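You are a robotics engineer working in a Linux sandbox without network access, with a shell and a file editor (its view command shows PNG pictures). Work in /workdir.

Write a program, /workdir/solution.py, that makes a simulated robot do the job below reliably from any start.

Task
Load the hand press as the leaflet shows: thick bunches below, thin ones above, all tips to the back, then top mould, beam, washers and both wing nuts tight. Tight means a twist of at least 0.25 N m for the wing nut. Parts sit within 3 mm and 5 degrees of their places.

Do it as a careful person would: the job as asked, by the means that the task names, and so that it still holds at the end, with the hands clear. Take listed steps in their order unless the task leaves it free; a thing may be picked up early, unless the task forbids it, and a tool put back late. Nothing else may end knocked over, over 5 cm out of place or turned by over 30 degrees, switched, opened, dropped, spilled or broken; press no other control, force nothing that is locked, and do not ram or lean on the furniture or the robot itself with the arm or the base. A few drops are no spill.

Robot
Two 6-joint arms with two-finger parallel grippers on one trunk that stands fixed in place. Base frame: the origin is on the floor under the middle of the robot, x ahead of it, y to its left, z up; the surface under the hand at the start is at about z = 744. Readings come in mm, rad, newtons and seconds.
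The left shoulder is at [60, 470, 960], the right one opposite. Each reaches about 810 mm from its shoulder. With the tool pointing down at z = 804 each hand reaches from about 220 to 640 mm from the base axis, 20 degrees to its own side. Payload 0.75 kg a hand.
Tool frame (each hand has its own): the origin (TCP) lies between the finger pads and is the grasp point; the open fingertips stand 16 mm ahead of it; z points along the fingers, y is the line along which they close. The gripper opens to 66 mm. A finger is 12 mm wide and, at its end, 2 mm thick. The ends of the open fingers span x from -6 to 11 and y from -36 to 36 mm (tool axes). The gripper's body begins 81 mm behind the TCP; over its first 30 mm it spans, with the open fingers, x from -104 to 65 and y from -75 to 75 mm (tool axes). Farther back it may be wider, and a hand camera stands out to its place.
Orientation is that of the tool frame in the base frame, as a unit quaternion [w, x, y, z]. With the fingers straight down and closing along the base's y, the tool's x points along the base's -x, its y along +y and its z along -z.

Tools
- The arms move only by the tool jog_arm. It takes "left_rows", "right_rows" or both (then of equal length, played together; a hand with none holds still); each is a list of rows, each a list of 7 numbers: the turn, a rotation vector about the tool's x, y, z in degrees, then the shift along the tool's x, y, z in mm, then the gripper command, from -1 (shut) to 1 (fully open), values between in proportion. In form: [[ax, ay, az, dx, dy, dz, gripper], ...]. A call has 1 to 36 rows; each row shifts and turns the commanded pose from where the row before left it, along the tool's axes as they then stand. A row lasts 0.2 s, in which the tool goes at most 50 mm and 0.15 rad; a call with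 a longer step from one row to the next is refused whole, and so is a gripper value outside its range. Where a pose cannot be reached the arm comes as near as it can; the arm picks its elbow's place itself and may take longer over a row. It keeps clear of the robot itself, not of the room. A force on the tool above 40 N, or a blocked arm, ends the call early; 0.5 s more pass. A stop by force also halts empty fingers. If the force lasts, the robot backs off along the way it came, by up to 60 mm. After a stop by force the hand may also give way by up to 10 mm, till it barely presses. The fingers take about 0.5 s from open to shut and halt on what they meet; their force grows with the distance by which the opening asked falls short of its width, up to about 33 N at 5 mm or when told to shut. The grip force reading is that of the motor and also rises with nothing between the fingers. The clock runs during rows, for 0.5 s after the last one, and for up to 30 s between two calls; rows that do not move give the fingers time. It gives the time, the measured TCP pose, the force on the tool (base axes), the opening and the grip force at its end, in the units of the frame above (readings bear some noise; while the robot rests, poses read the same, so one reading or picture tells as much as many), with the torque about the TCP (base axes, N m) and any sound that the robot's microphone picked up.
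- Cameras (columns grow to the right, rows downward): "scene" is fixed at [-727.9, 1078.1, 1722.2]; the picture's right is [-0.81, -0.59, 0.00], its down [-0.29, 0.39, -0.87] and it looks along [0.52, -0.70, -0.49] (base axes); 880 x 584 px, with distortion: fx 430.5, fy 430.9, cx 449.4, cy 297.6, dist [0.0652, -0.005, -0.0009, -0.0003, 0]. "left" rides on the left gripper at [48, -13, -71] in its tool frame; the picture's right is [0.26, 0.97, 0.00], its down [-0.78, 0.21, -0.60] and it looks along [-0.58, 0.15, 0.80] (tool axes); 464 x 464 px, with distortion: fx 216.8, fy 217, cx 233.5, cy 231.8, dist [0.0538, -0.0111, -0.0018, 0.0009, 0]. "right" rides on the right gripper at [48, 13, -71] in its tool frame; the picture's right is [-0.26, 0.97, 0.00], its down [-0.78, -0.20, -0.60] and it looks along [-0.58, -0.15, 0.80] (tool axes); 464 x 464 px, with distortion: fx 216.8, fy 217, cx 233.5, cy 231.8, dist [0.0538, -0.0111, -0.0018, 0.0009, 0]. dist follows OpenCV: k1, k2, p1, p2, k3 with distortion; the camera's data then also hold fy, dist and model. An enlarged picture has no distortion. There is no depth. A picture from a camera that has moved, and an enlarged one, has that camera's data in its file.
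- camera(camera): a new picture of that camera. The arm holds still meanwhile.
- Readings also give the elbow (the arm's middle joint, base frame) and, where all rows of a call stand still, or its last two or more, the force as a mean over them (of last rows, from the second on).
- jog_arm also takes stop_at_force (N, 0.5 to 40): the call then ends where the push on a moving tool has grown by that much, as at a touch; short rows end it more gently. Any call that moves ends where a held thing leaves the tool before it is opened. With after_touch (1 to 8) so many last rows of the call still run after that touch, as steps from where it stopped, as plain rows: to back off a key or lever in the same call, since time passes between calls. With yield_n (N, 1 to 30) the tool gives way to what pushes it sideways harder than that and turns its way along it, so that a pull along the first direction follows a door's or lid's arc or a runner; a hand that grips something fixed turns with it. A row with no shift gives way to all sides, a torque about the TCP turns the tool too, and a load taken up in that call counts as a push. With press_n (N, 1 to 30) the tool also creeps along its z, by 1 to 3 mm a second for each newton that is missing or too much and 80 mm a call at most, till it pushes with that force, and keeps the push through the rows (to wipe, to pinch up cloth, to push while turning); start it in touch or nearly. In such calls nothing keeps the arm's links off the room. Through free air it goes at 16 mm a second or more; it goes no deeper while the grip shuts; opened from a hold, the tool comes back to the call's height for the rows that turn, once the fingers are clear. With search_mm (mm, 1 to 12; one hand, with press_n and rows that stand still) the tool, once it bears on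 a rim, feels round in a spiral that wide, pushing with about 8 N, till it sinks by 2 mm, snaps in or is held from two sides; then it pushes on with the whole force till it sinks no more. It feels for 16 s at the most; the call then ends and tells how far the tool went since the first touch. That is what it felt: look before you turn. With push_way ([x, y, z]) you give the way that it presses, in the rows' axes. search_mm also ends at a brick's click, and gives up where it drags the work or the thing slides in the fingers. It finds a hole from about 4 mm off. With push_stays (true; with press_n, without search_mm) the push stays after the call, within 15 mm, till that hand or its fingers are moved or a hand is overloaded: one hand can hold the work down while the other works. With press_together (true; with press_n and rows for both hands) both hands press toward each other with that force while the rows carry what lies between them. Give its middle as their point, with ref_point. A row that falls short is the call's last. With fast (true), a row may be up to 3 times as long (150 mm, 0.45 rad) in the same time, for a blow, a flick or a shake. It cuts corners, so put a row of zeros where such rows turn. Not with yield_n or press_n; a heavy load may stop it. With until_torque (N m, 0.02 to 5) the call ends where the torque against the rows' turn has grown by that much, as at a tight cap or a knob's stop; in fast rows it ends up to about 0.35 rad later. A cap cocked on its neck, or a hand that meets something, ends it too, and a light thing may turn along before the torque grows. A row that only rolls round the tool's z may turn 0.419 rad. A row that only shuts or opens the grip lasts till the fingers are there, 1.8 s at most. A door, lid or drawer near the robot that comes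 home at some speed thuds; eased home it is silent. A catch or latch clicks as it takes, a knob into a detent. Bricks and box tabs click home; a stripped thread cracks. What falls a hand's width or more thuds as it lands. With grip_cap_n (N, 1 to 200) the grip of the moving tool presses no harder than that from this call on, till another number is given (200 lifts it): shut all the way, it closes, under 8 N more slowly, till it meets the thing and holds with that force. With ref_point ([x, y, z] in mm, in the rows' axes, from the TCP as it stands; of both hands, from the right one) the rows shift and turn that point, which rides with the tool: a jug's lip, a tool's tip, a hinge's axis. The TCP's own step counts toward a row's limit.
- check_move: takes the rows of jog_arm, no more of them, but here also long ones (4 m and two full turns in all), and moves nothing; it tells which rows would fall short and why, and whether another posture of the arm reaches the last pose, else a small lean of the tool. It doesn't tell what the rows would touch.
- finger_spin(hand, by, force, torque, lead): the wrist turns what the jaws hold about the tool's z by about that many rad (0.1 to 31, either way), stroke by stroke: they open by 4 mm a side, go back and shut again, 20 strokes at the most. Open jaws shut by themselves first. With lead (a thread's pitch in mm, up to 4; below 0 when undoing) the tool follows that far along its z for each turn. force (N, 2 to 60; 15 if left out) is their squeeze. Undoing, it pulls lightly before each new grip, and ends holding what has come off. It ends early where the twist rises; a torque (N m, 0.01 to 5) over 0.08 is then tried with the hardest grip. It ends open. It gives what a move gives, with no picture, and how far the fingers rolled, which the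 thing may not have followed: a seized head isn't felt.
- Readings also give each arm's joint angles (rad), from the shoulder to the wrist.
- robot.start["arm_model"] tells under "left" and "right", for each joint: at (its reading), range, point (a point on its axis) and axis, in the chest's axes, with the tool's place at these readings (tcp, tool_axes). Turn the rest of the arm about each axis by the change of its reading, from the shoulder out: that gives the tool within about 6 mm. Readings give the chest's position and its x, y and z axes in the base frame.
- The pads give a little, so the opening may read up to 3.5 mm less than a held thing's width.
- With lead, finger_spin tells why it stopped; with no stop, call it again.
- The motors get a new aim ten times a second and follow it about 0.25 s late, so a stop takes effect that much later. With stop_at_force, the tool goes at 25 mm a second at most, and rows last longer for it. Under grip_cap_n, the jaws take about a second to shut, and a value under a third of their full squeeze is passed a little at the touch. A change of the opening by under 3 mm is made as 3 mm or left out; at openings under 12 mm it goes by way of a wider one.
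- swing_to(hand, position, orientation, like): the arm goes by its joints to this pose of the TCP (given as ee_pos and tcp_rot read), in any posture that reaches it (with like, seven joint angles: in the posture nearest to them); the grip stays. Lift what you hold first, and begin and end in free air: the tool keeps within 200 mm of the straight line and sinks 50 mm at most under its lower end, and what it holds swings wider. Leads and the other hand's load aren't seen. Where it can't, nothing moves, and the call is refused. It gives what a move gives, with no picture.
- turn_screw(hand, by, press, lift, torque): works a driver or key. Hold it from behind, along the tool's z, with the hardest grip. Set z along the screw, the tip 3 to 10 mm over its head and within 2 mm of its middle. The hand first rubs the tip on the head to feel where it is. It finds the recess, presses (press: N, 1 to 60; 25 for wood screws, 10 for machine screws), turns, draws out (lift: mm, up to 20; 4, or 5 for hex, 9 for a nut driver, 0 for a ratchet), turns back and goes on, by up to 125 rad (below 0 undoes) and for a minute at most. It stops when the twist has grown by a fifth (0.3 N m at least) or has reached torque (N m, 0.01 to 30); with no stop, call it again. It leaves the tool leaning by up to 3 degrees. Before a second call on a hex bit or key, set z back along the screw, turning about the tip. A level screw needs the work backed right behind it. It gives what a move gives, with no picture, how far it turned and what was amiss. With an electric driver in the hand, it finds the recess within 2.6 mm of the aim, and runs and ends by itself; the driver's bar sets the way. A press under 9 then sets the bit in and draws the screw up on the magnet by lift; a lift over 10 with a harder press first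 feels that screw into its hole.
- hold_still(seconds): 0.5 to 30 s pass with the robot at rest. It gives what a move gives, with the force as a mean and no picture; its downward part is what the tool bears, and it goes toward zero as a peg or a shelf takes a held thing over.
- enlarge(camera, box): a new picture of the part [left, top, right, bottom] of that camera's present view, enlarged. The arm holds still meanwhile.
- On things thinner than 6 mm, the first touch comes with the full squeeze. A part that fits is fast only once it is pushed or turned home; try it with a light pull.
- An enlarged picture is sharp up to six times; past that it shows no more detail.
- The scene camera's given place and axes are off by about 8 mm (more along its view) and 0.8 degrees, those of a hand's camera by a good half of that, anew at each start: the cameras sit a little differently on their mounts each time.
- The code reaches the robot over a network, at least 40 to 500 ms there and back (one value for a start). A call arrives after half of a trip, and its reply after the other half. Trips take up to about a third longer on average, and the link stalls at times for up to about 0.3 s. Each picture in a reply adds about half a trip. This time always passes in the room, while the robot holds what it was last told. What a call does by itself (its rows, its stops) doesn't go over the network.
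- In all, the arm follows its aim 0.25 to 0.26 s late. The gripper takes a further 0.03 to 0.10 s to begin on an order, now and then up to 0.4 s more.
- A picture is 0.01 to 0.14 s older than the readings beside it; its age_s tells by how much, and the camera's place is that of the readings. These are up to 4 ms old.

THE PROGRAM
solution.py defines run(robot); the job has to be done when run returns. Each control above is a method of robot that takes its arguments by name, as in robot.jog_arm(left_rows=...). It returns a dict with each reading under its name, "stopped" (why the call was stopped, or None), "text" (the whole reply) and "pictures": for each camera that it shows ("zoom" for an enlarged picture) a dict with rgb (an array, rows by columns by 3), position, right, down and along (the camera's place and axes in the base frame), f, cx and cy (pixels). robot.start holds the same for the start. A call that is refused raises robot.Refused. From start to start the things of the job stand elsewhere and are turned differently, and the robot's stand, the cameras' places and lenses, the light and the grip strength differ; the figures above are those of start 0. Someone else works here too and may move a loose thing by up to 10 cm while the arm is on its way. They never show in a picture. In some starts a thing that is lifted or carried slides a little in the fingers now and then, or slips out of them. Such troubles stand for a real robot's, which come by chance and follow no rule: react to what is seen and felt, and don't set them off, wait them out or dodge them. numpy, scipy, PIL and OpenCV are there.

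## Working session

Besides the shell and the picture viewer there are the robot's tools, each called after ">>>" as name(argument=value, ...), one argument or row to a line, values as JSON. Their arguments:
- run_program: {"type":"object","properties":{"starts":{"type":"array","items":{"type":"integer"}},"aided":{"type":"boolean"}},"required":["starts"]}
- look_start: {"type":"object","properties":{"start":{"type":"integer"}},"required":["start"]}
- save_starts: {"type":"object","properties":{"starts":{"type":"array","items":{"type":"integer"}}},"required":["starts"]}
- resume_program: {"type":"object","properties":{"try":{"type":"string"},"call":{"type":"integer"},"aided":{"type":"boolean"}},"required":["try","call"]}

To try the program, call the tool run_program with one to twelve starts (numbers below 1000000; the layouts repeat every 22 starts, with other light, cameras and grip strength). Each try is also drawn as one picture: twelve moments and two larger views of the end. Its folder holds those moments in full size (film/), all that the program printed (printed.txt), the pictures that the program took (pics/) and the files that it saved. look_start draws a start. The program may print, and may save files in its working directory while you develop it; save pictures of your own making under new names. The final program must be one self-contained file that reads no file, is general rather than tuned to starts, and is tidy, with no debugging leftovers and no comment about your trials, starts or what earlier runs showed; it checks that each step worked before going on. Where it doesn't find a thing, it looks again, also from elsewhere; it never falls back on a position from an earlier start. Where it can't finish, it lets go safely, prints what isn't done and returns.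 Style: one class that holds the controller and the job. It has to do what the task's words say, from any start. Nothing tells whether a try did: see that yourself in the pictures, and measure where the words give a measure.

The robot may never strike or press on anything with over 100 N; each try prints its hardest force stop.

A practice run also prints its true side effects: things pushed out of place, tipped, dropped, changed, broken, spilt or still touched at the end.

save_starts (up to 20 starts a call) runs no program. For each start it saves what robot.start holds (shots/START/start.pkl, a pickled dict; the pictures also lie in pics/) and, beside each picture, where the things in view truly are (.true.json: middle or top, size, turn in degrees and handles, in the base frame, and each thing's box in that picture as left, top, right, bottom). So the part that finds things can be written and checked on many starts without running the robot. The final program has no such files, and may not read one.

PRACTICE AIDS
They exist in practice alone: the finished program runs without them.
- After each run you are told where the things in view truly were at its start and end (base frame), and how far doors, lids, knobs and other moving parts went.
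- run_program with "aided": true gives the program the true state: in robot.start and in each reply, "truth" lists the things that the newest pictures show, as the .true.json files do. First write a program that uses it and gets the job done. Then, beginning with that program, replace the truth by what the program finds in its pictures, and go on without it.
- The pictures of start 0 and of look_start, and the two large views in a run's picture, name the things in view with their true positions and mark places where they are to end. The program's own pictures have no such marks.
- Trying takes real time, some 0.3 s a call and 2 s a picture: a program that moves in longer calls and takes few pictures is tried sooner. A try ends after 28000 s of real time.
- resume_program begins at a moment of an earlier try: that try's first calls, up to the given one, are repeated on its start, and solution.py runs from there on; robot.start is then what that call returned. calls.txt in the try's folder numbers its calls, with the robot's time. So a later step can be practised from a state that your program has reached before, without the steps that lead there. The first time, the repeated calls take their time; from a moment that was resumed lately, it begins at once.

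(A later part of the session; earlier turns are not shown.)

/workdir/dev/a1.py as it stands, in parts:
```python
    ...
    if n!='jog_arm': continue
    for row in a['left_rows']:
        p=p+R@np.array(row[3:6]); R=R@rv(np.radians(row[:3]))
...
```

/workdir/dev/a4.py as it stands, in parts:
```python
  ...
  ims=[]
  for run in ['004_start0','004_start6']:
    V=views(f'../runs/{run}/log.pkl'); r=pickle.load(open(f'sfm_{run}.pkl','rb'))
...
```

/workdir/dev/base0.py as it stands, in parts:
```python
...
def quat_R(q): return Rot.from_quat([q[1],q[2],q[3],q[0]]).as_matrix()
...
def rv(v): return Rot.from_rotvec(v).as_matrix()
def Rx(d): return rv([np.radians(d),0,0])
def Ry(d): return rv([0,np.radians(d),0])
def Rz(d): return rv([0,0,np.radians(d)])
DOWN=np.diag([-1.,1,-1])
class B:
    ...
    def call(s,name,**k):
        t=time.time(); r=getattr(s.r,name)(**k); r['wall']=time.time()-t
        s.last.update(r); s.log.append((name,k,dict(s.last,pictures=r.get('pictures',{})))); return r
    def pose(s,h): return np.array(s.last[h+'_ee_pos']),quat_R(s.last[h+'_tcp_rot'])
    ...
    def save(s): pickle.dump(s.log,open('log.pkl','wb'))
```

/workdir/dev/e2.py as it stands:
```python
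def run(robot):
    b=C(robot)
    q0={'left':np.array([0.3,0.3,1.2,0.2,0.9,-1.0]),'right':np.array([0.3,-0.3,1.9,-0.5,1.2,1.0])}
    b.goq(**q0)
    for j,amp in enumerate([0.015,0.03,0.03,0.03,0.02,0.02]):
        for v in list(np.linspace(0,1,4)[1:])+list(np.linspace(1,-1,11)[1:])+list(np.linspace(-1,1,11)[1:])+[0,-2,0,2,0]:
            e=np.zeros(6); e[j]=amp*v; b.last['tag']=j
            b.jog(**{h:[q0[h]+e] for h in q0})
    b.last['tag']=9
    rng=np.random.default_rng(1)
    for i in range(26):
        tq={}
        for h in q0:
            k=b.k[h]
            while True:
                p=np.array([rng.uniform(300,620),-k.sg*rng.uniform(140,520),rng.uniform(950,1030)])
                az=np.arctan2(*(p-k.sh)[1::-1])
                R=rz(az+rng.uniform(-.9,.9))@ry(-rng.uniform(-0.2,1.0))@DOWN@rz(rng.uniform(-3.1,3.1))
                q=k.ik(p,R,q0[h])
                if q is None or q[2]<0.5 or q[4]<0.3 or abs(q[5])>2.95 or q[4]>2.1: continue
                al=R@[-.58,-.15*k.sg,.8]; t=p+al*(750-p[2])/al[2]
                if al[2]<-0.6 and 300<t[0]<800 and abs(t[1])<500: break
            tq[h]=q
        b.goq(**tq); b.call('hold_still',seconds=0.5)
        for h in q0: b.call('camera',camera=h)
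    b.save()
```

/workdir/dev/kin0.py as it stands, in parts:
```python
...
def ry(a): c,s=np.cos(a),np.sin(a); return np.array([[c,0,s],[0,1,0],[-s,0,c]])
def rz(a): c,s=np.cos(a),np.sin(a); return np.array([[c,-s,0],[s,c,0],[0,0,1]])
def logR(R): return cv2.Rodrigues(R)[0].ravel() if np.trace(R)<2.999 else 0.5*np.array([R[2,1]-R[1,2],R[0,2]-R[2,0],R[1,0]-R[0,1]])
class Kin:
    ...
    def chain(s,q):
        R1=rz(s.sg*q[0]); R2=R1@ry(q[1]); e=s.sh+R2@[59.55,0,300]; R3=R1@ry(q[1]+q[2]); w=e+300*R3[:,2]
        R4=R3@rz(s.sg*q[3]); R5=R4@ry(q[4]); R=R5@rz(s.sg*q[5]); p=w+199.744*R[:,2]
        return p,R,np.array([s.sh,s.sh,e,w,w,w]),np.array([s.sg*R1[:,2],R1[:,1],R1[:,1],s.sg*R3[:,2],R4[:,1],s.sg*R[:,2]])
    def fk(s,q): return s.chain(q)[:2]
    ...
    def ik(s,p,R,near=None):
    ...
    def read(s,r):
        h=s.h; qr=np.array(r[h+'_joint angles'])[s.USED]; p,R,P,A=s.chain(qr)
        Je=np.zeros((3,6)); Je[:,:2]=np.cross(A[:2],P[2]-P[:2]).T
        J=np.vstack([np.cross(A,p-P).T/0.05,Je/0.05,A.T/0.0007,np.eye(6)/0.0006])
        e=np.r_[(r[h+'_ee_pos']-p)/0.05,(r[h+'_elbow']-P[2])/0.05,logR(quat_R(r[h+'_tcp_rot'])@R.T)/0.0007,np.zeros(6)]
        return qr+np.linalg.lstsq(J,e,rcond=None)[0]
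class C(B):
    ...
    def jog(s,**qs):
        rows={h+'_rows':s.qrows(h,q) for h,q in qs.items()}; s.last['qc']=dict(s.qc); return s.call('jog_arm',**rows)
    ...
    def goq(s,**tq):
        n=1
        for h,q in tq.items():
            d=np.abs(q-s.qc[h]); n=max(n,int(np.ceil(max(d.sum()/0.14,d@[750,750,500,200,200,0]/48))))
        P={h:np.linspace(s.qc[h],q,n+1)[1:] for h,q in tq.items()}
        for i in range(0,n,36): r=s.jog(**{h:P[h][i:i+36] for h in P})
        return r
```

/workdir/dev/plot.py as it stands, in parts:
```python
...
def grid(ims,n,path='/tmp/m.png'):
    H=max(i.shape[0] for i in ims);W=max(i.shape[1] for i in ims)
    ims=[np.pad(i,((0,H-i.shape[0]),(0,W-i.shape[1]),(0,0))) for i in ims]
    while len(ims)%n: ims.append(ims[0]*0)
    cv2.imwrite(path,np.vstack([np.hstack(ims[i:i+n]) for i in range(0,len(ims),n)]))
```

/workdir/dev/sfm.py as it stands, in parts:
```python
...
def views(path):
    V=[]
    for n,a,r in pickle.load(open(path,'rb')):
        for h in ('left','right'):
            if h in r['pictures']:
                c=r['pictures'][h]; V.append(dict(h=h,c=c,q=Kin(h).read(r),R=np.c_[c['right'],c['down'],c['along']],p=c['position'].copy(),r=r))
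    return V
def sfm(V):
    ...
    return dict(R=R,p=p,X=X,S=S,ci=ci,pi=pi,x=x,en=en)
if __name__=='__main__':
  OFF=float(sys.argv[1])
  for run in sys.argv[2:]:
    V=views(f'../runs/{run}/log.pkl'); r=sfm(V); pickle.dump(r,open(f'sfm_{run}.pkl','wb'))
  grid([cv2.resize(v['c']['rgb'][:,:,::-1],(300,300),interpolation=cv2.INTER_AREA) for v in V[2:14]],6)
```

View /tmp/m.png

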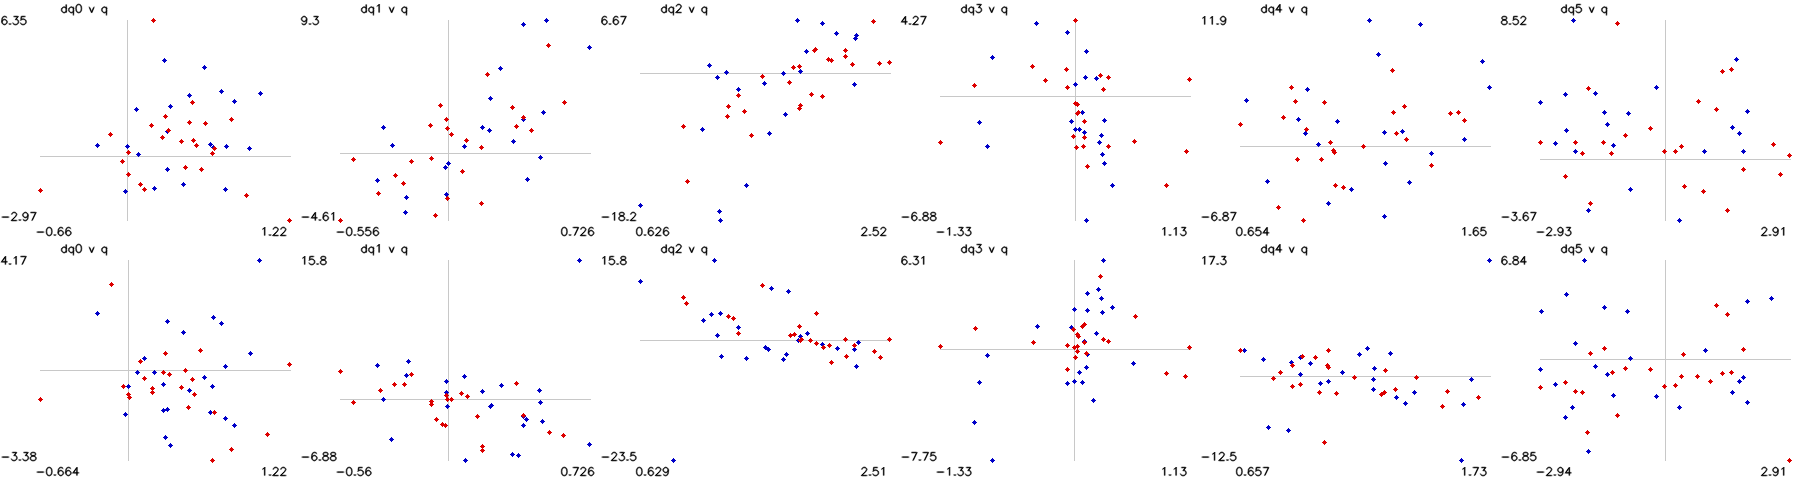

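```bash
cd /workdir/dev; cat > a5.py <<'E'
from sfm import *
np.set_printoptions(precision=3)
for run in ['004_start0','004_start6']:
  log=pickle.load(open(f'../runs/{run}/log.pkl','rb'))
  L=[r for n,a,r in log if n=='hold_still' or n=='jog_arm' and r.get('tag')==9]
  print(np.mean([r['chest position'] for r in L],0),np.std([r['chest position'] for r in L],0),np.std([r['chest axes'] for r in L],0).max())
  for h in ('left','right'):
    k=Kin(h); A=[];b=[];W=[];E=[]
    for r in L:
        q=np.array(r[h+'_joint angles'])[k.USED]; p,R,P,_=k.chain(q); A.append(np.c_[np.eye(3),R]); b.append(r[h+'_ee_pos']-p); W.append(logR(R.T@quat_R(r[h+'_tcp_rot']))); E.append(r[h+'_elbow']-P[2])
    x=np.linalg.lstsq(np.vstack(A),np.concatenate(b),rcond=None)[0]; print(h,x,np.std(np.vstack(A)@x-np.concatenate(b)),np.mean(W,0)*1e3,np.std(W,0)*1e3,np.mean(E,0),np.std(E,0))
    V=[v for v in views(f'../runs/{run}/log.pkl') if v['h']==h]
    T=[k.fk(v['q'])[1].T@(v['p']-v['r'][h+'_ee_pos']) for v in V]; print(np.mean(T,0),np.std(T,0))
    print('creep',np.percentile([np.linalg.norm(np.subtract(log[i][2][h+'_ee_pos'],log[i-1][2][h+'_ee_pos'])) for i in range(len(log)) if log[i][0]=='hold_still'],[50,90,100]))
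  print({n:np.mean([r['wall'] for m,a,r in log if m==n]) for n in ['jog_arm','hold_still','camera']},np.polyfit([len(a['left_rows']) for m,a,r in log if m=='jog_arm'],[r['wall'] for m,a,r in log if m=='jog_arm'],1))
E
python3 a5.py
```

```text
[  0.2   0.1 959.9] [0. 0. 0.] 0.0
left [ 0.008  0.008  0.128 -0.129 -0.008  0.077] 0.2929147632782213 [ 0.237 -0.851 -0.631] [1.059 0.984 1.059] [0.004 0.001 0.124] [0.325 0.312 0.322]
[ 48.62  -12.34  -71.822] [0.167 0.141 0.134]
creep [0.2   0.474 1.208]
right [ 0.02   0.063  0.024 -0.002  0.005 -0.013] 0.3088349664420481 [-0.068 -0.702  1.048] [1.191 1.056 1.032] [ 0.09   0.058 -0.026] [0.373 0.317 0.279]
[ 47.591  13.857 -70.995] [0.173 0.171 0.222]
creep [0.212 0.699 0.812]
{'jog_arm': np.float64(1.1190007817688712), 'hold_still': np.float64(0.7260989500926092), 'camera': np.float64(0.7140273681053748)} [0.096 0.562]
[  0.2  -0.1 959.9] [0. 0. 0.] 0.0
left [ 0.132 -0.007 -0.157 -0.137 -0.042 -0.207] 0.2818893372744539 [ 0.08  -0.729 -0.929] [1.151 1.169 1.083] [-0.044  0.052  0.017] [0.357 0.275 0.312]
[ 48.578 -12.303 -71.78 ] [0.148 0.141 0.121]
creep [0.253 0.728 1.304]
right [ 0.008 -0.007  0.04  -0.039  0.023 -0.035] 0.2912203281815819 [-0.    -0.623  0.808] [1.4   0.929 1.306] [-0.118  0.027  0.016] [0.317 0.297 0.241]
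[ 47.58   13.833 -70.962] [0.107 0.157 0.165]
creep [0.141 0.422 1.217]
{'jog_arm': np.float64(0.9484486229611799), 'hold_still': np.float64(0.5903606689893283), 'camera': np.float64(0.4766990771660438)} [0.095 0.395]
```

```bash
cd /workdir/dev; cat > e3.py <<'E'
def run(robot):
    b=C(robot)
    def aimq(h,cam,tgt,roll=None):
        k=b.k[h]; best=None
        al=np.subtract(tgt,cam)*1.; al/=np.linalg.norm(al); a0=np.array([-.577,-.153*k.sg,.802])
        R0=Rot.align_vectors([al],[a0])[0].as_matrix()
        for a in np.arange(0,6.28,0.1):
            R=rv(al*a)@R0; p=cam-R@[48,13*k.sg,-71]; q=k.ik(p,R,[0,0,1,0,1,0])
            if q is None or q[2]<0.4 or q[4]<0.2 or abs(q[5])>2.95: continue
            low=min(p[2]-25,(p+R@[-104,0,-96])[2]-20)
            sc=min(low,920)-20*abs(q[3])
            if best is None or sc>best[0]: best=(sc,q,low)
        return best[1] if best and best[2]>885 else None
    def zoom(h,X,rad):
        c=b.call('camera',camera=h)['pictures'][h]
        for x,r in zip(X,rad):
            y=np.c_[c['right'],c['down'],c['along']].T@(x-c['position']); u=y[:2]/y[2]*c['f']+[c['cx'],c['cy']]; s=max(39,r/y[2]*c['f'])
            u=np.clip(u,s,464-s)
            if s<200: b.last['cam']=h; b.call('enlarge',camera=h,box=[int(u[0]-s),int(u[1]-s),int(u[0]+s),int(u[1]+s)])
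    # fingers against the bright leaflet / moulds
    for g in [1,0.5,0,-0.4,-0.7,-1,1]:
        b.grip={'left':g,'right':g}; b.jog(**{h:[b.qc[h]]*4 for h in b.k})
        for h in b.k: b.call('camera',camera=h)
    b.goq(right=np.array([0,-0.5,1.9,0,1.2,0]))
    rng=np.random.default_rng(2)
    T={'press':([[605,125,775],[595,255,850],[615,-5,850],[600,125,775]],[150,40,40,70]),'mid':([[436,110,770],[425,250,770]],[180,60]),'top':([[639,539,778]],[170]),'beam':([[425,524,764],[412,400,764]],[160,50]),'wash':([[358,430,760],[285,470,760],[350,550,760]],[55,35,60])}
    h='left';k=b.k[h]
    for name,(X,rad) in T.items():
        for i in range(5):
            while True:
                p=np.array([rng.uniform(200,700),rng.uniform(0,750),rng.uniform(900,1000) if name in('press','mid','top') else rng.uniform(820,900)])
                if p[2]<900 and p[1]<380: continue
                if p[0]>600 and p[1]<450: continue
                az=np.arctan2(*(p-k.sh)[1::-1])
                R=rz(az+rng.uniform(-.9,.9))@ry(-rng.uniform(-0.2,1.0))@DOWN@rz(rng.uniform(-3.1,3.1))
                q=k.ik(p,R,[0,0,1,0,1,0])
                if q is None or q[2]<0.5 or q[4]<0.3 or abs(q[5])>2.95 or q[4]>2.1 or (p-200*R[:,2])[0]<290 or p[0]<300: continue
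                y=R.T@(X[0]-p)-[48,-13,-71]; d=np.linalg.norm(y); y=y@np.array([[.256,-.776,-.577],[.967,.205,.153],[0,-.597,.802]])
                if y[2]>0 and abs(y[0]/y[2])<0.3 and -0.55<y[1]/y[2]<-0.3 and d<370: break
            up=k.ik(k.fk(b.qc[h])[0]*[1,1,0]+[0,0,1000],k.fk(b.qc[h])[1],b.qc[h]); up2=k.ik(p*[1,1,0]+[0,0,1000],R,q)
            if name=='beam' and i==0:
                for u in (up,up2):
                    if u is not None: b.goq(left=u)
            b.goq(left=q); b.call('hold_still',seconds=0.5); b.last['tag']=name
            zoom(h,X,rad)
    # the left gripper, seen by the right camera
    b.goq(left=k.ik(k.fk(b.qc[h])[0]*[1,1,0]+[0,0,1000],k.fk(b.qc[h])[1],b.qc[h]))
    b.goq(right=b.k['right'].ik([430,-170,1130],rz(np.pi/2)@ry(-0.2)@DOWN,[0,0,1,0,1,0]))
    b.last['tag']='grip'
    for roll in [0,0.8,1.57,2.3,-0.8,-1.57]:
        q=k.ik([440,20,960],rz(-0.6)@ry(-1.2)@DOWN@rz(roll),[0,0,1,0,1,0])
        b.goq(left=q); b.call('hold_still',seconds=0.5); b.call('camera',camera='right')
    b.save()
E
cat base0.py kin0.py e3.py > ../solution.py
```

```text
(no output)
```

>>> run_program(
  starts=[0],
  aided=true,
)

```text
start 0: the program ran to its end; ended at 353 s after 184 calls; force stops 0; side effects: none; picture: runs/005_start0/film.png
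truly, at the start (base frame, mm): middle mould middle [436.0, 110.0, 757.0], turned -85.0 degrees; top mould middle [639.0, 539.0, 761.0], turned 154.0 degrees; press beam middle [425.0, 524.0, 754.0], turned -84.0 degrees; thick bunch middle [613.0, -118.0, 762.0], turned 4.0 degrees; thick bunch middle [616.0, -154.0, 762.0], turned 4.0 degrees; thick bunch middle [517.0, -421.0, 754.0], turned -53.0 degrees; thick bunch middle [631.0, -416.0, 754.0], turned -88.0 degrees; thick bunch middle [708.0, -216.0, 759.0], turned -28.0 degrees; thick bunch middle [734.0, -312.0, 758.0], turned 2.0 degrees; thin bunch middle [643.0, -55.0, 752.0], turned 3.0 degrees; thin bunch middle [436.0, -166.0, 760.0], turned 4.0 degrees; thin bunch middle [332.0, -258.0, 752.0], turned -92.0 degrees; thin bunch middle [441.0, -238.0, 760.0], turned -176.0 degrees; thin bunch middle [390.0, -428.0, 752.0], turned -83.0 degrees; thin bunch middle [445.0, -310.0, 760.0], turned 4.0 degrees; press washer middle [358.0, 411.0, 761.0], turned -86.0 degrees
truly, at the end (base frame, mm): middle mould middle [436.0, 110.0, 757.0], turned -85.0 degrees; top mould middle [639.0, 539.0, 761.0], turned 154.0 degrees; press beam middle [425.0, 524.0, 754.0], turned -84.0 degrees; thick bunch middle [613.0, -118.0, 762.0], turned 4.0 degrees; thick bunch middle [616.0, -154.0, 762.0], turned 4.0 degrees; thick bunch middle [517.0, -421.0, 754.0], turned -53.0 degrees; thick bunch middle [631.0, -416.0, 754.0], turned -88.0 degrees; thick bunch middle [708.0, -216.0, 759.0], turned -28.0 degrees; thick bunch middle [734.0, -312.0, 758.0], turned 2.0 degrees; thin bunch middle [643.0, -55.0, 752.0], turned 3.0 degrees; thin bunch middle [436.0, -166.0, 760.0], turned 4.0 degrees; thin bunch middle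 [332.0, -258.0, 752.0], turned -92.0 degrees; thin bunch middle [441.0, -238.0, 760.0], turned -176.0 degrees; thin bunch middle [390.0, -428.0, 752.0], turned -83.0 degrees; thin bunch middle [445.0, -310.0, 760.0], turned 4.0 degrees; press washer middle [358.0, 411.0, 761.0], turned -86.0 degrees
```

```bash
cd /workdir/dev; cat > a6.py <<'E'
from sfm import *
log=pickle.load(open('../runs/005_start0/log.pkl','rb'))
P=[(i,r.get('tag'),n,list(r['pictures'].values())[0]) for i,(n,a,r) in enumerate(log) if r['pictures']]
def lab(p,s=464):
    im=cv2.resize(p[3]['rgb'][:,:,::-1],(s,s),interpolation=cv2.INTER_AREA); cv2.putText(im,str(p[0]),(3,14),0,0.5,(0,255,255)); return im
if __name__=='__main__':
  grid([lab(p,200) for p in P if p[2]=='enlarge'],9)
  grid([lab(p) for p in P if p[1]=='grip'],3,'/tmp/m2.png')
E
python3 a6.py
```

```text
(no output)
```

View /tmp/m.png

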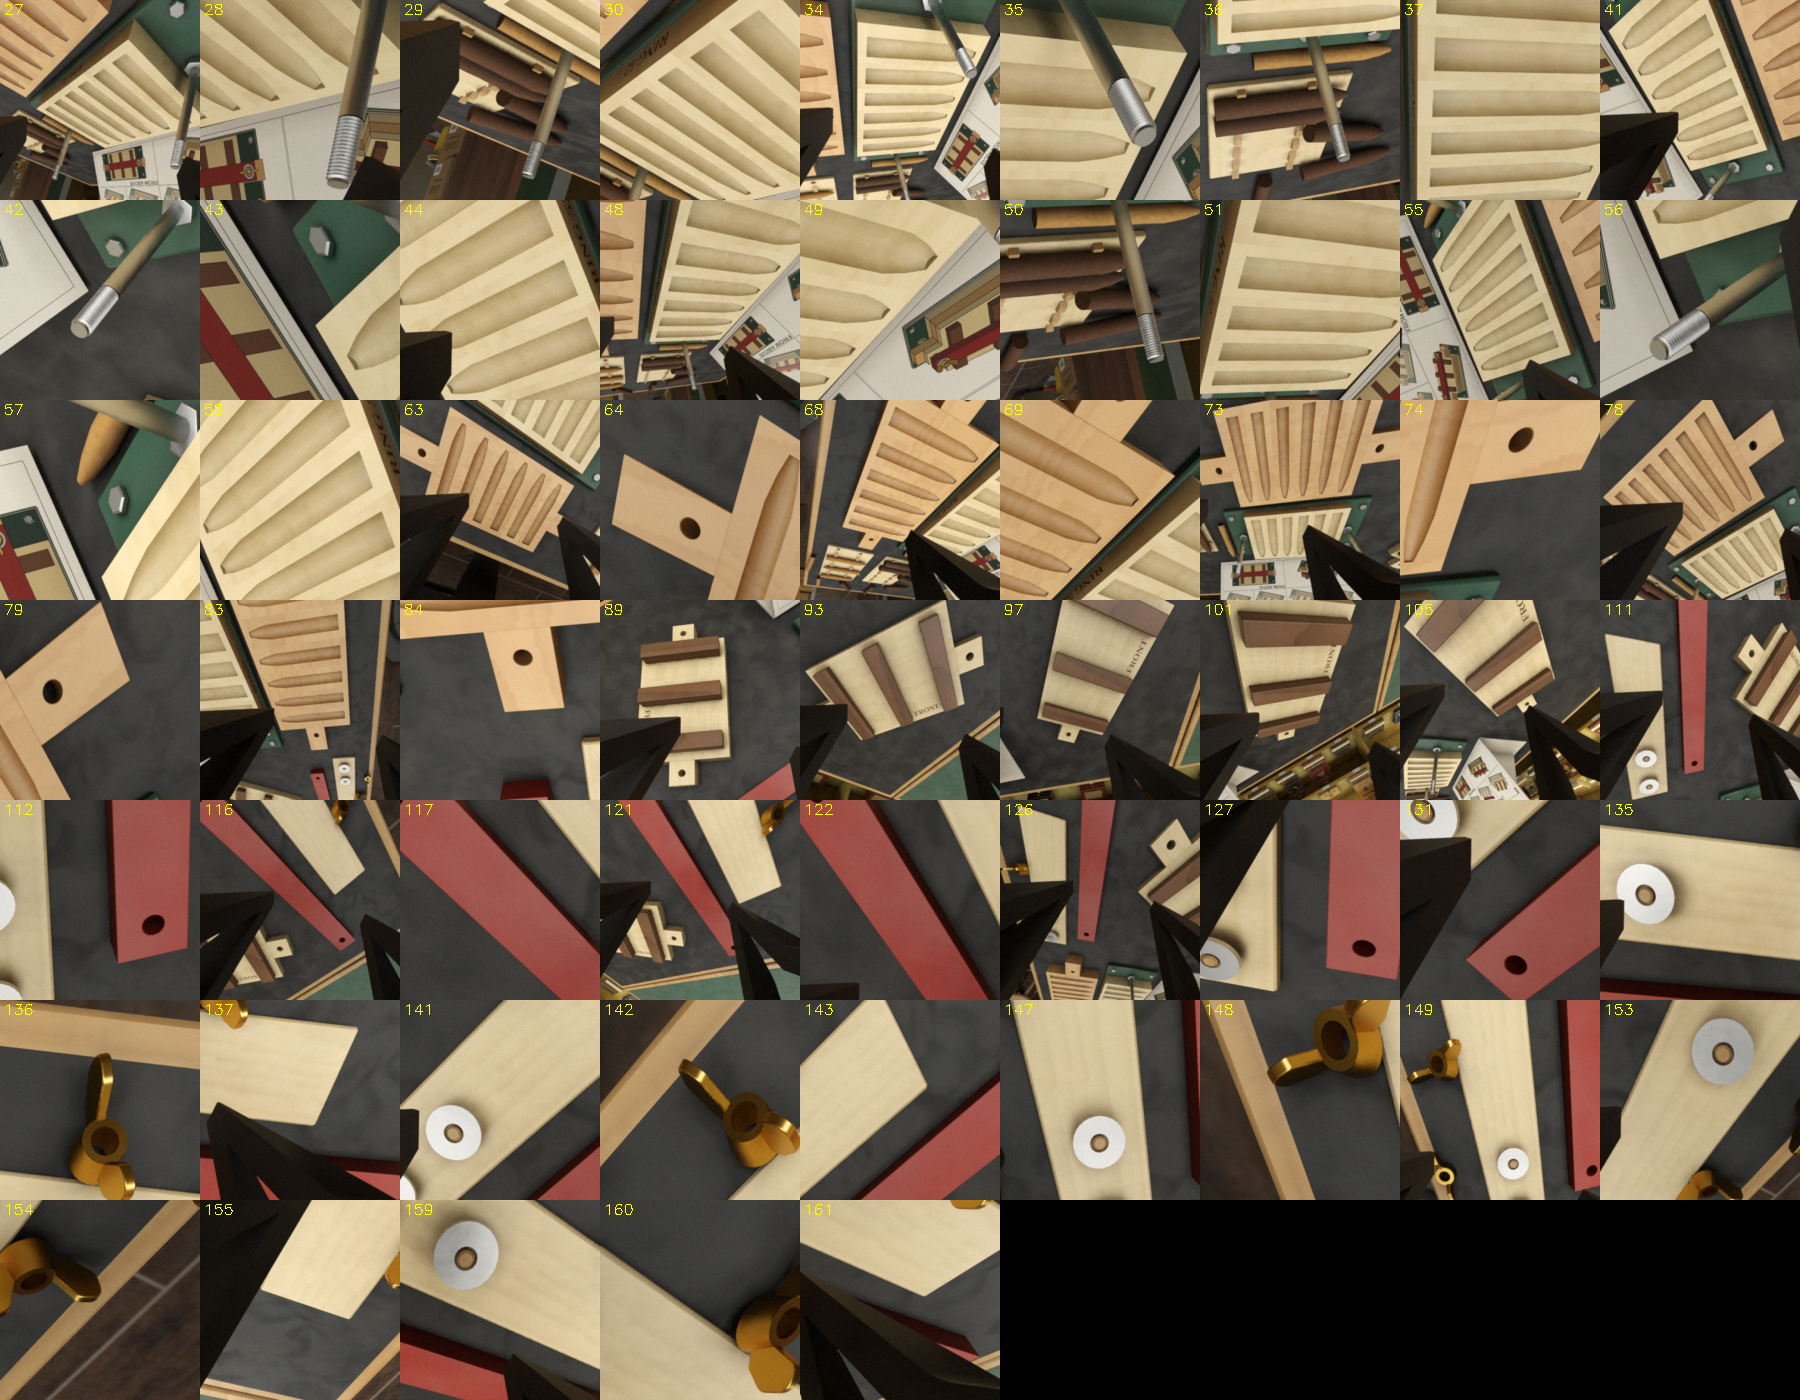

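View /tmp/m2.png

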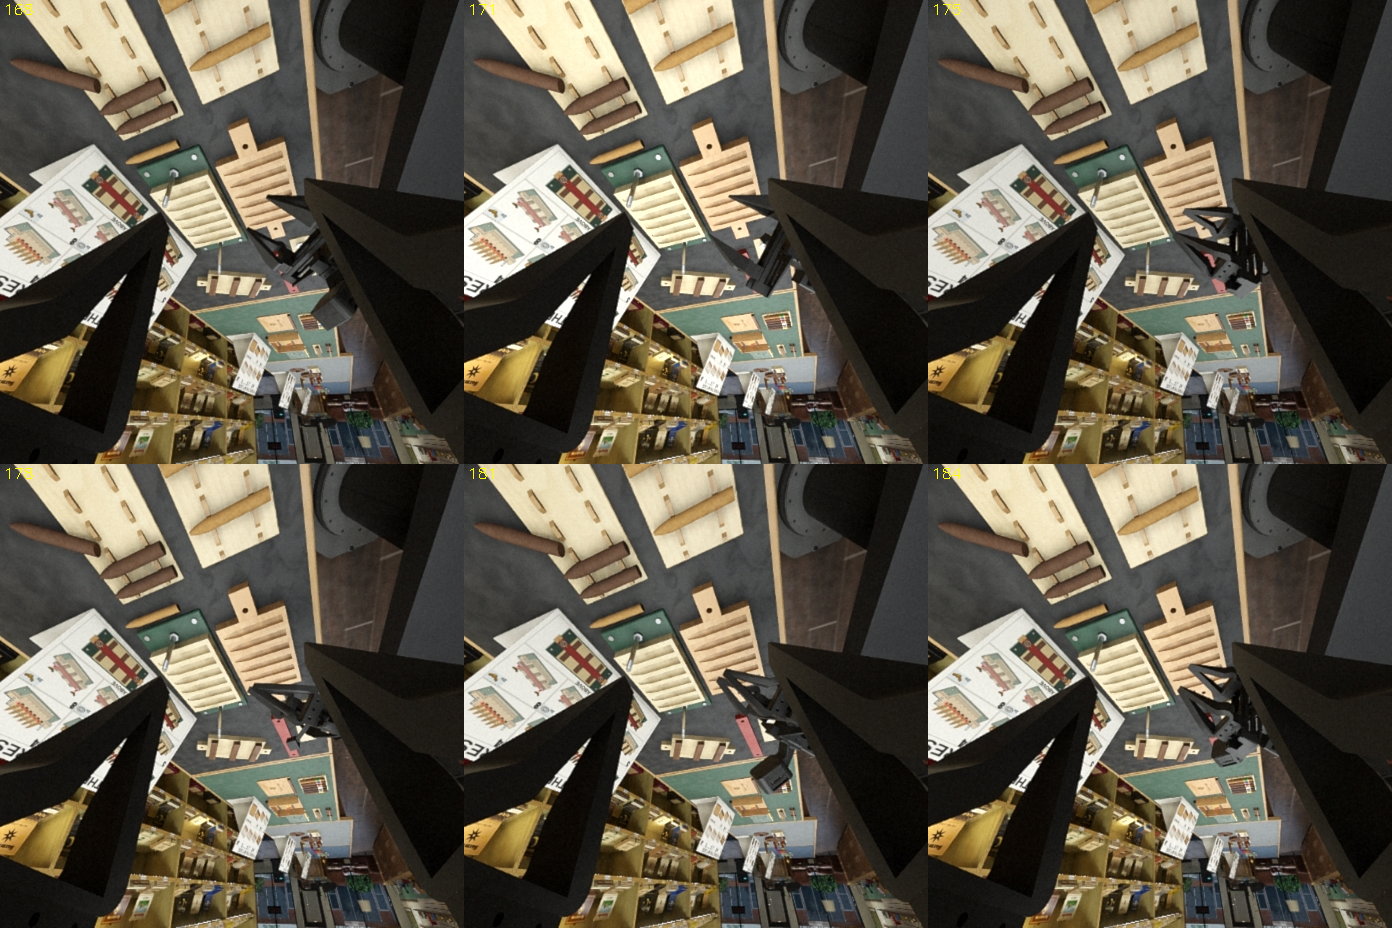

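```bash
cd /workdir/dev; cat > meas.py <<'E'
import sfm as SF
from sfm import *
from scipy.optimize import least_squares
from scipy.linalg import block_diag
SF.OFF=0
MT={'left':(np.array([48.6,-12.33,-71.8]),np.array([[0.25584,-0.77568,-0.57695],[0.96672,0.20527,0.1527],[0,-0.59681,0.80238]])),'right':(np.array([47.59,13.85,-71.0]),np.array([[-0.25683,-0.7754,-0.57688],[0.96646,-0.20611,-0.15324],[0,-0.59688,0.80233]]))}
def ortho_R(R): U,_,W=np.linalg.svd(R); return U@W
def campose(h,q,y):
    p,R=Kin(h).fk(q+y[:6]); return p+R@(MT[h][0]+y[6:9]*1e3),R@rv(y[9:12])@ortho_R(MT[h][1])
def allviews(run):
    V={}
    for i,(n,a,r) in enumerate(pickle.load(open(f'../runs/{run}/log.pkl','rb'))):
        if n in('camera','enlarge') and a['camera']!='scene':
            h=a['camera']; c=list(r['pictures'].values())[0]; k=Kin(h); q=k.read(r)
            R=ortho_R(np.c_[c['right'],c['down'],c['along']]@MT[h][1].T); q=k.ik(c['position']-R@MT[h][0],R,q)
            V[i]=dict(h=h,c=c,q=q,tag=r.get('tag'),zoom=n=='enlarge',r=r,i=i)
    return V
def proj(v,X):
    c=v['c']; Y=(X-v['p'])@v['R']; z=np.maximum(Y[...,2],1); x=Y[...,0]/z;y=Y[...,1]/z
    if 'dist' in c:
        k1,k2,p1,p2,_=c['dist']; r=np.minimum(x*x+y*y,3); d=1+k1*r+k2*r*r; x,y=x*d+2*p1*x*y+p2*(r+2*x*x),y*d+p1*(r+2*y*y)+2*p2*x*y
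    return np.stack([x*c['f']+c['cx']-PO,y*c.get('fy',c['f'])+c['cy']-PO],-1)
PO=0.0
def ortho(v,o,ex,ey,w,h,s,step=10):
    a,b=np.meshgrid((np.arange(int(w*s)))/s-w/2,h/2-(np.arange(int(h*s)))/s)
    u=proj(v,o+a[...,None]*ex+b[...,None]*ey).astype(np.float32); im=cv2.remap(v['c']['rgb'][:,:,::-1],u,None,cv2.INTER_CUBIC); g=im.copy()
    if step:
        for x in range(-500,501,step):
            cv2.line(g,(int((x+w/2)*s),0),(int((x+w/2)*s),9999),(255,255,0) if x%(5*step) else (0,0,255)); cv2.line(g,(0,int((x+h/2)*s)),(9999,int((x+h/2)*s)),(255,255,0) if x%(5*step) else (0,0,255))
    return cv2.addWeighted(im,0.7,g,0.3,0)
if __name__=='__main__':
  for off in (0,0.5):
    SF.OFF=off
    for run in ['004_start6','004_start0']:
        V=views(f'../runs/{run}/log.pkl'); r=sfm(V); M=len(V)
        W=np.linalg.inv(np.linalg.inv(r['S'])*0.4**2+np.diag(np.tile([0.3]*3+[0.001]*3,M))**2); L=np.linalg.cholesky((W+W.T)/2).T
        def res(x):
            out=[]
            for i,v in enumerate(V):
                pc,Rc=campose(v['h'],v['q'],x[7:19] if v['h']=='left' else x[19:])
                pc=rv(x[:3])@(pc-[400,0,1000])*(1+x[6])+[400,0,1000]+x[3:6]*1e3; Rc=rv(x[:3])@Rc
                out+=[pc-r['p'][i],logR(r['R'][i].T@Rc)]
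            return np.r_[L@np.ravel(out),x*10]
        s=least_squares(res,np.zeros(31),loss='soft_l1'); print(off,run,s.cost,s.x[:7]*1e3,'\n',s.x[7:].reshape(2,-1)*1e3)
    np.save(f'cal0_{off}.npy',s.x[7:].reshape(2,-1))
E
python3 meas.py | grep -v '^ *[0-9][0-9 ]*\]$' | cut -c1-130
```

```text
obs 9503 pts 1747 inl 0.7259812690729244 med 0.27936231799163724 [200 207 187  89 154 379 115 150  97  21  41 173  52  90  48  55 
0 004_start6 294.6628836921736 [ 12.9    6.24   3.56  -1.41   1.01   2.56 -23.2 ] 
 [[-15.15  -1.61   3.16  42.55  -0.4  -17.52   3.17  -0.03   5.67  -1.06   5.98  17.49]
 [-25.67   0.74  -2.34  75.68  11.53  39.78  -0.99  -0.67  -2.79  -3.17   8.15  39.8 ]]
obs 8262 pts 1663 inl 0.7231905107722101 med 0.29011664582103647 [177 156  89  92 111 287  34 156  80  36  32 112  42  78  31  72 
0 004_start0 138.54606230005817 [ 4.94 -1.73 -1.14 -1.36 -2.96  0.67  6.52] 
 [[  9.35   7.26  -6.07 -64.5   27.38 -13.63  -2.78   5.3    2.48   1.64  -0.23  13.4 ]
 [ 23.02   5.86  -6.07 -37.1  -25.42  15.16   3.87   2.2   -0.39   8.58  -3.56  15.11]]
obs 9496 pts 1740 inl 0.7283066554338669 med 0.2760489630449199 [202 204 181  85 158 383 116 154  97  23  44 179  51  87  49  55  
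0.5 004_start6 112.89323154608391 [ 12.8    3.88   2.99  -0.98   1.37   2.37 -13.74] 
 [[-15.04  -2.14   3.45  42.6   -0.38 -17.92   3.27  -0.36   6.09  -0.     6.89  17.9 ]
 [-25.92   0.26  -1.69  75.62  11.15  40.12  -0.63  -1.13  -2.45  -2.96   9.56  40.17]]
obs 8242 pts 1657 inl 0.7256733802475127 med 0.285986116585803 [176 160  89  88 111 290  32 162  77  35  31 110  44  78  32  71  4
0.5 004_start0 129.4434819298993 [ 5.32 -1.23 -1.41 -1.38 -2.91  0.78  7.45] 
 [[  9.25   7.04  -6.4  -64.32  27.54 -14.09  -2.65   4.92   2.68   2.61   0.63  13.88]
 [ 23.18   5.13  -6.03 -37.24 -25.3   15.6    4.19   1.74   0.     8.65  -2.25  15.57]]
```

```bash
cd /workdir/dev; sed -i 's/^PO=0.0/PO=0.5/' meas.py; cat > m2.py <<'E'
from meas import *
cal=np.load('cal0_0.5.npy'); V=allviews('005_start0')
for v in V.values(): v['p'],v['R']=campose(v['h'],v['q'],cal[int(v['h']=='right')])
def top(i,c,yaw,w,h,s,off=(0,0)):
    R=Rz(yaw); return ortho(V[i],np.array(c)+R@[*off,0],R[:,0],R[:,1],w,h,s)
def side(i,c,w,h,s,step=10):
    d=np.array(c)-V[i]['p']; e=np.cross(d,[0,0,1]); return ortho(V[i],np.array(c),e/np.linalg.norm(e),np.array([0,0,1.]),w,h,s,step)
if __name__=='__main__':
  grid([top(73,[436,110,770],-85,360,200,2.2),top(89,[639,539,778],154,360,200,2.2),top(41,[612,125,778],-85,360,200,2.2),top(34,[612,125,778],-85,360,200,2.2),top(111,[425,524,764],-84,360,200,2.2,(0,-40)),top(93,[639,539,764],154,360,200,2.2)],2)
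E
python3 m2.py
```

```text
(no output)
```

View /tmp/m.png

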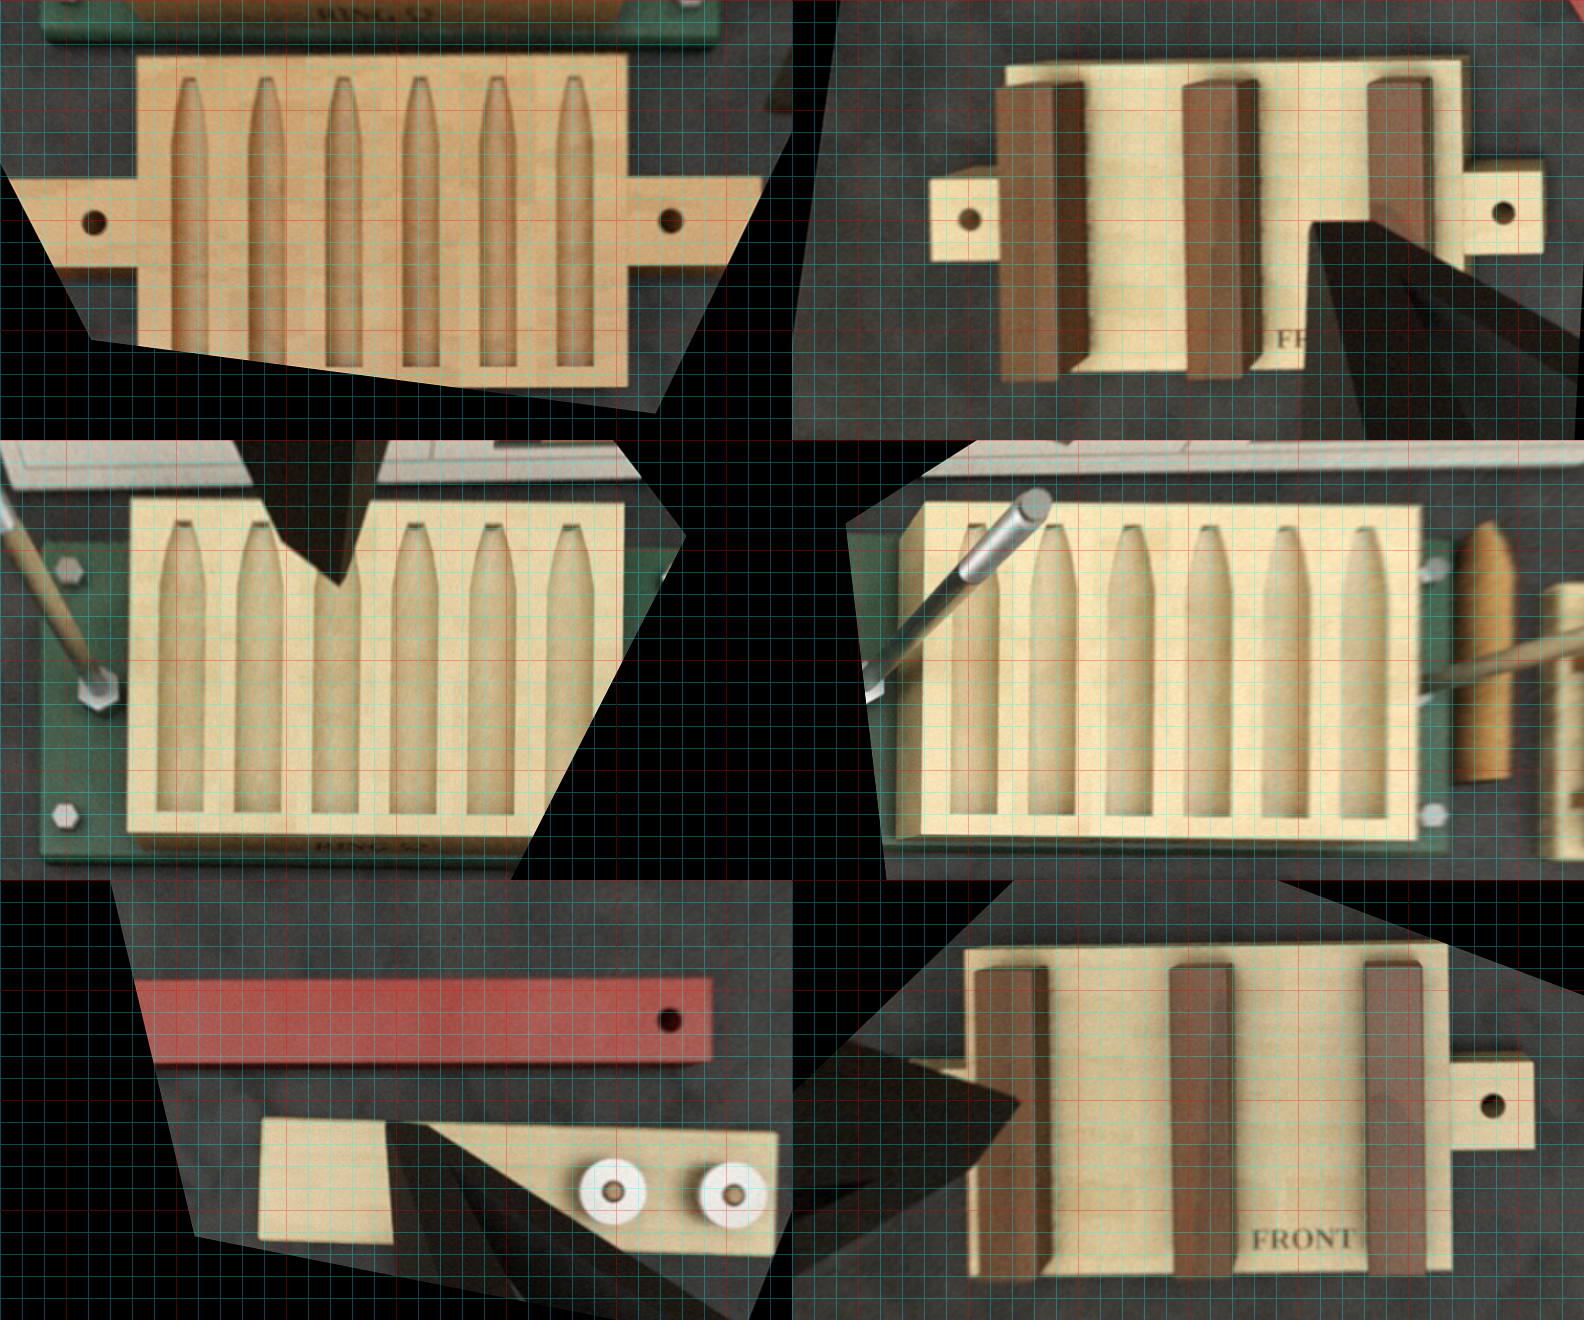

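```bash
cd /workdir/dev; cat > m3.py <<'E'
from m2 import *
from scipy.ndimage import map_coordinates
def poly(P,z,step,closed=True):
    P=np.array(P,float); Q=np.roll(P,-1,0); o=[];t=[]
    for i,(a,b) in enumerate(zip(P,Q)):
        if i==len(P)-1 and not closed: break
        n=step[i] if hasattr(step,'__len__') else step
        for f in (np.arange(n)+1)/(n+1): o.append([*(a+f*(b-a)),z]); t.append([*((b-a)/np.linalg.norm(b-a)),0])
    return np.array(o),np.array(t)
def circ(x,y,z,r,sg,n=16):
    a=np.arange(n)*2*np.pi/n; return np.c_[x+r*np.cos(a),y+r*np.sin(a),a*0+z],sg*np.c_[-np.sin(a),np.cos(a),a*0]
def cat(L): return np.vstack([l[0] for l in L]),np.vstack([l[1] for l in L])
def grooves(d,z): return [poly([[x-d['gw'],d['g0']],[x-d['gw'],30],[x-3,d['g1']],[x+3,d['g1']],[x+d['gw'],30],[x+d['gw'],d['g0']]],z,[8,0,1,0,8,3]) for x in (np.arange(6)-2.5)*d['pitch']]
def eared(d,z):
    a,b,e,w=d['a'],d['b'],d['e'],d['w']
    return [poly([[-a,-b],[a,-b],[a,-w],[e,-w],[e,w],[a,w],[a,b],[-a,b],[-a,w],[-e,w],[-e,-w],[-a,-w]],z,[20,6,6,5,6,6]*2)]+[circ(s*d['hx'],0,z,d['hr'],-1) for s in(1,-1)]
def rect(x,a,b,z,n=(12,8)): return poly([[x-a,-b],[x+a,-b],[x+a,b],[x-a,b]],z,list(n)*2)
def m_mid(d,cam): return cat(eared(d,0)+grooves(d,0))
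def m_beam(d,cam): return cat([rect(0,d['a'],d['b'],0,(25,5))]+[circ(s*d['hx'],0,0,d['hr'],-1) for s in(1,-1)])
def m_top(d,cam): return cat(eared(d,0)+[rect(x*d['rx'],d['ra'],d['rb'],d['rz'],(3,10)) for x in(-1,0,1)])
def m_press(d,cam):
    L=[rect(0,d['a'],d['b'],0,(20,14)),rect(0,d['pa'],d['pb'],d['pz'])]+grooves(d,0)
    for s in(1,-1):
        c=np.array([s*d['hx'],0,0]); e=np.cross(c-cam,[0,0,1]); e/=np.linalg.norm(e); z=np.linspace(0,95,16)[:,None]*[0,0,1]
        L+=[(c+z+k*e*d['rr'],z*0+[0,0,1]) for k in(1,-1)]+[circ(c[0],0,d['rh'],d['rt'],1)]
    return cat(L)
def edges(v,X,T,reach):
    u=proj(v,X); t=proj(v,X+0.1*T)-u; t/=np.linalg.norm(t,axis=1)[:,None]+1e-9; n=np.c_[-t[:,1],t[:,0]]
    im=cv2.GaussianBlur(v['c']['rgb'].astype(np.float32),(0,0),0.8); s=np.arange(-reach-2,reach+2.1,0.5)
    P=sum(cv2.remap(im,(u[:,None]+k*t[:,None]+s[None,:,None]*n[:,None]).astype(np.float32),None,cv2.INTER_CUBIC) for k in(-2,0,2))/3
    g=np.linalg.norm(P[:,3:]-P[:,:-3],axis=2); s=(s[3:]+s[:-3])/2; k=(g*np.exp(-0.5*(s/reach)**2))[:,1:-1].argmax(1)+1; i=np.arange(len(k))
    a,b,c=g[i,k-1],g[i,k],g[i,k+1]; o=s[k]+0.25*(a-c)/np.minimum(a-2*b+c,-1e-3)
    ok=(b>=a)&(b>=c)&(b>9)&(u.min(1)>8)&(u.max(1)<455)&(P.max(2).min(1)>12)
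    return u+o[:,None]*n,n,ok
def fit(tag,model,pose,d,show):
    vs=[v for v in V.values() if v['tag']==tag]; keys=list(d); grp=np.cumsum([not v['zoom'] for v in vs])-1; G=grp.max()+1
    x=np.r_[pose,0,0,list(d.values()),np.zeros(6*G)]
    def pts(x,j):
        v=vs[j]; y=x[len(x)-6*G:].reshape(-1,6)[grp[j]]; w=dict(v,p=v['p']+y[:3]*0.4,R=v['R']@rv(y[3:]*0.002)); R=Rz(x[3])@Rx(x[4])@Ry(x[5])
        X,T=model(dict(zip(keys,x[6:])),R.T@(v['p']-x[:3])); return w,X@R.T+x[:3],T@R.T
    for mm in (3,2,1,0.7):
        E=[]
        for j,v in enumerate(vs): E.append(edges(*pts(x,j),max(2,mm*v['c']['f']/250)))
        def res(x): return np.concatenate([((proj(*pts(x,j)[:2])-e[0])*e[1]).sum(1)[e[2]]/(1+vs[j]['c']['f']/1000) for j,e in enumerate(E)]+[x[-6*G:]*0.5])
        for it in range(3):
            r=res(x); J=np.array([(res(x+e*0.01)-r)/0.01 for e in np.eye(len(x))]).T if it==0 else J; w=1/(1+(r/(0.4*mm))**2); w[-6*G:]=1
            x=x-np.linalg.solve(J.T@(J*w[:,None])+1e-3*np.eye(len(x)),J.T@(w*r))
    print(tag,x[:6],np.median(abs(r)),{k:round(float(a),2) for k,a in zip(keys,x[6:])},np.std(x[-6*G:]))
    ims=[]
    for j,v in enumerate(vs):
        if v['i'] in show:
            im=v['c']['rgb'][:,:,::-1].copy()
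            for u in proj(*pts(x,j)[:2]):
                if abs(u).max()<999: cv2.circle(im,tuple(np.round(u).astype(int)),1,(255,0,0),-1)
            ims.append(im)
    for j,v in enumerate(vs): v.update(pts(x,j)[0])
    return ims
if __name__=='__main__':
  ims=fit('mid',m_mid,[435,116,770,-85],dict(a=111,b=75,e=172,w=20,hx=131,hr=5.8,gw=8.5,g0=-66,g1=66,pitch=35),[])
  ims+=fit('beam',m_beam,[421,530,764,-83.8],dict(a=150,b=19,hx=131,hr=5.8),[])
  ims+=fit('top',m_top,[632.5,547,762,154.8],dict(a=111,b=75,e=150,w=20,hx=131,hr=5.8,rx=85,ra=13,rb=67,rz=16),[89])
  ims+=fit('press',m_press,[607.5,134,780,-85.6],dict(a=111,b=75,pa=160,pb=80,pz=-26,hx=131,rr=5,rh=104,rt=4.3,gw=10.5,g0=-66,g1=66,pitch=35),[34,35,42,50,56])
  grid(ims,3); pickle.dump(V,open('V5.pkl','wb'))
E
time python3 m3.py
```

```text
mid [435.2  116.57 769.69 -84.86   0.09  -0.28] 0.09666092979899182 {'a': 111.6, 'b': 75.6, 'e': 172.46, 'w': 20.12, 'hx': 131.35, 'hr': 5.68, 'gw': 8.54, 'g0': -66.06, 'g1': 66.21, 'pitch': 35.07} 0.26121188404388473
beam [420.81 530.15 762.92 -83.84   0.13  -0.05] 0.11227510252176431 {'a': 149.99, 'b': 18.94, 'hx': 131.03, 'hr': 5.88} 0.24722003012323088
top [633.88 547.9  760.19 154.73   0.25   0.04] 0.12816751327036505 {'a': 111.43, 'b': 75.48, 'e': 150.19, 'w': 20.35, 'hx': 130.72, 'hr': 5.05, 'rx': 84.88, 'ra': 12.7, 'rb': 67.77, 'rz': 15.05} 0.3268399181362591
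press [606.61 133.87 779.01 -85.72  -0.14  -0.25] 0.10169737554699779 {'a': 111.67, 'b': 75.6, 'pa': 162.53, 'pb': 77.65, 'pz': -23.83, 'hx': 131.46, 'rr': 4.97, 'rh': 105.26, 'rt': 4.79, 'gw': 10.74, 'g0': -66.21, 'g1': 66.14, 'pitch': 35.14} 0.46617696860864355
real	0m19.085s
user	0m21.133s
sys	0m0.391s
```

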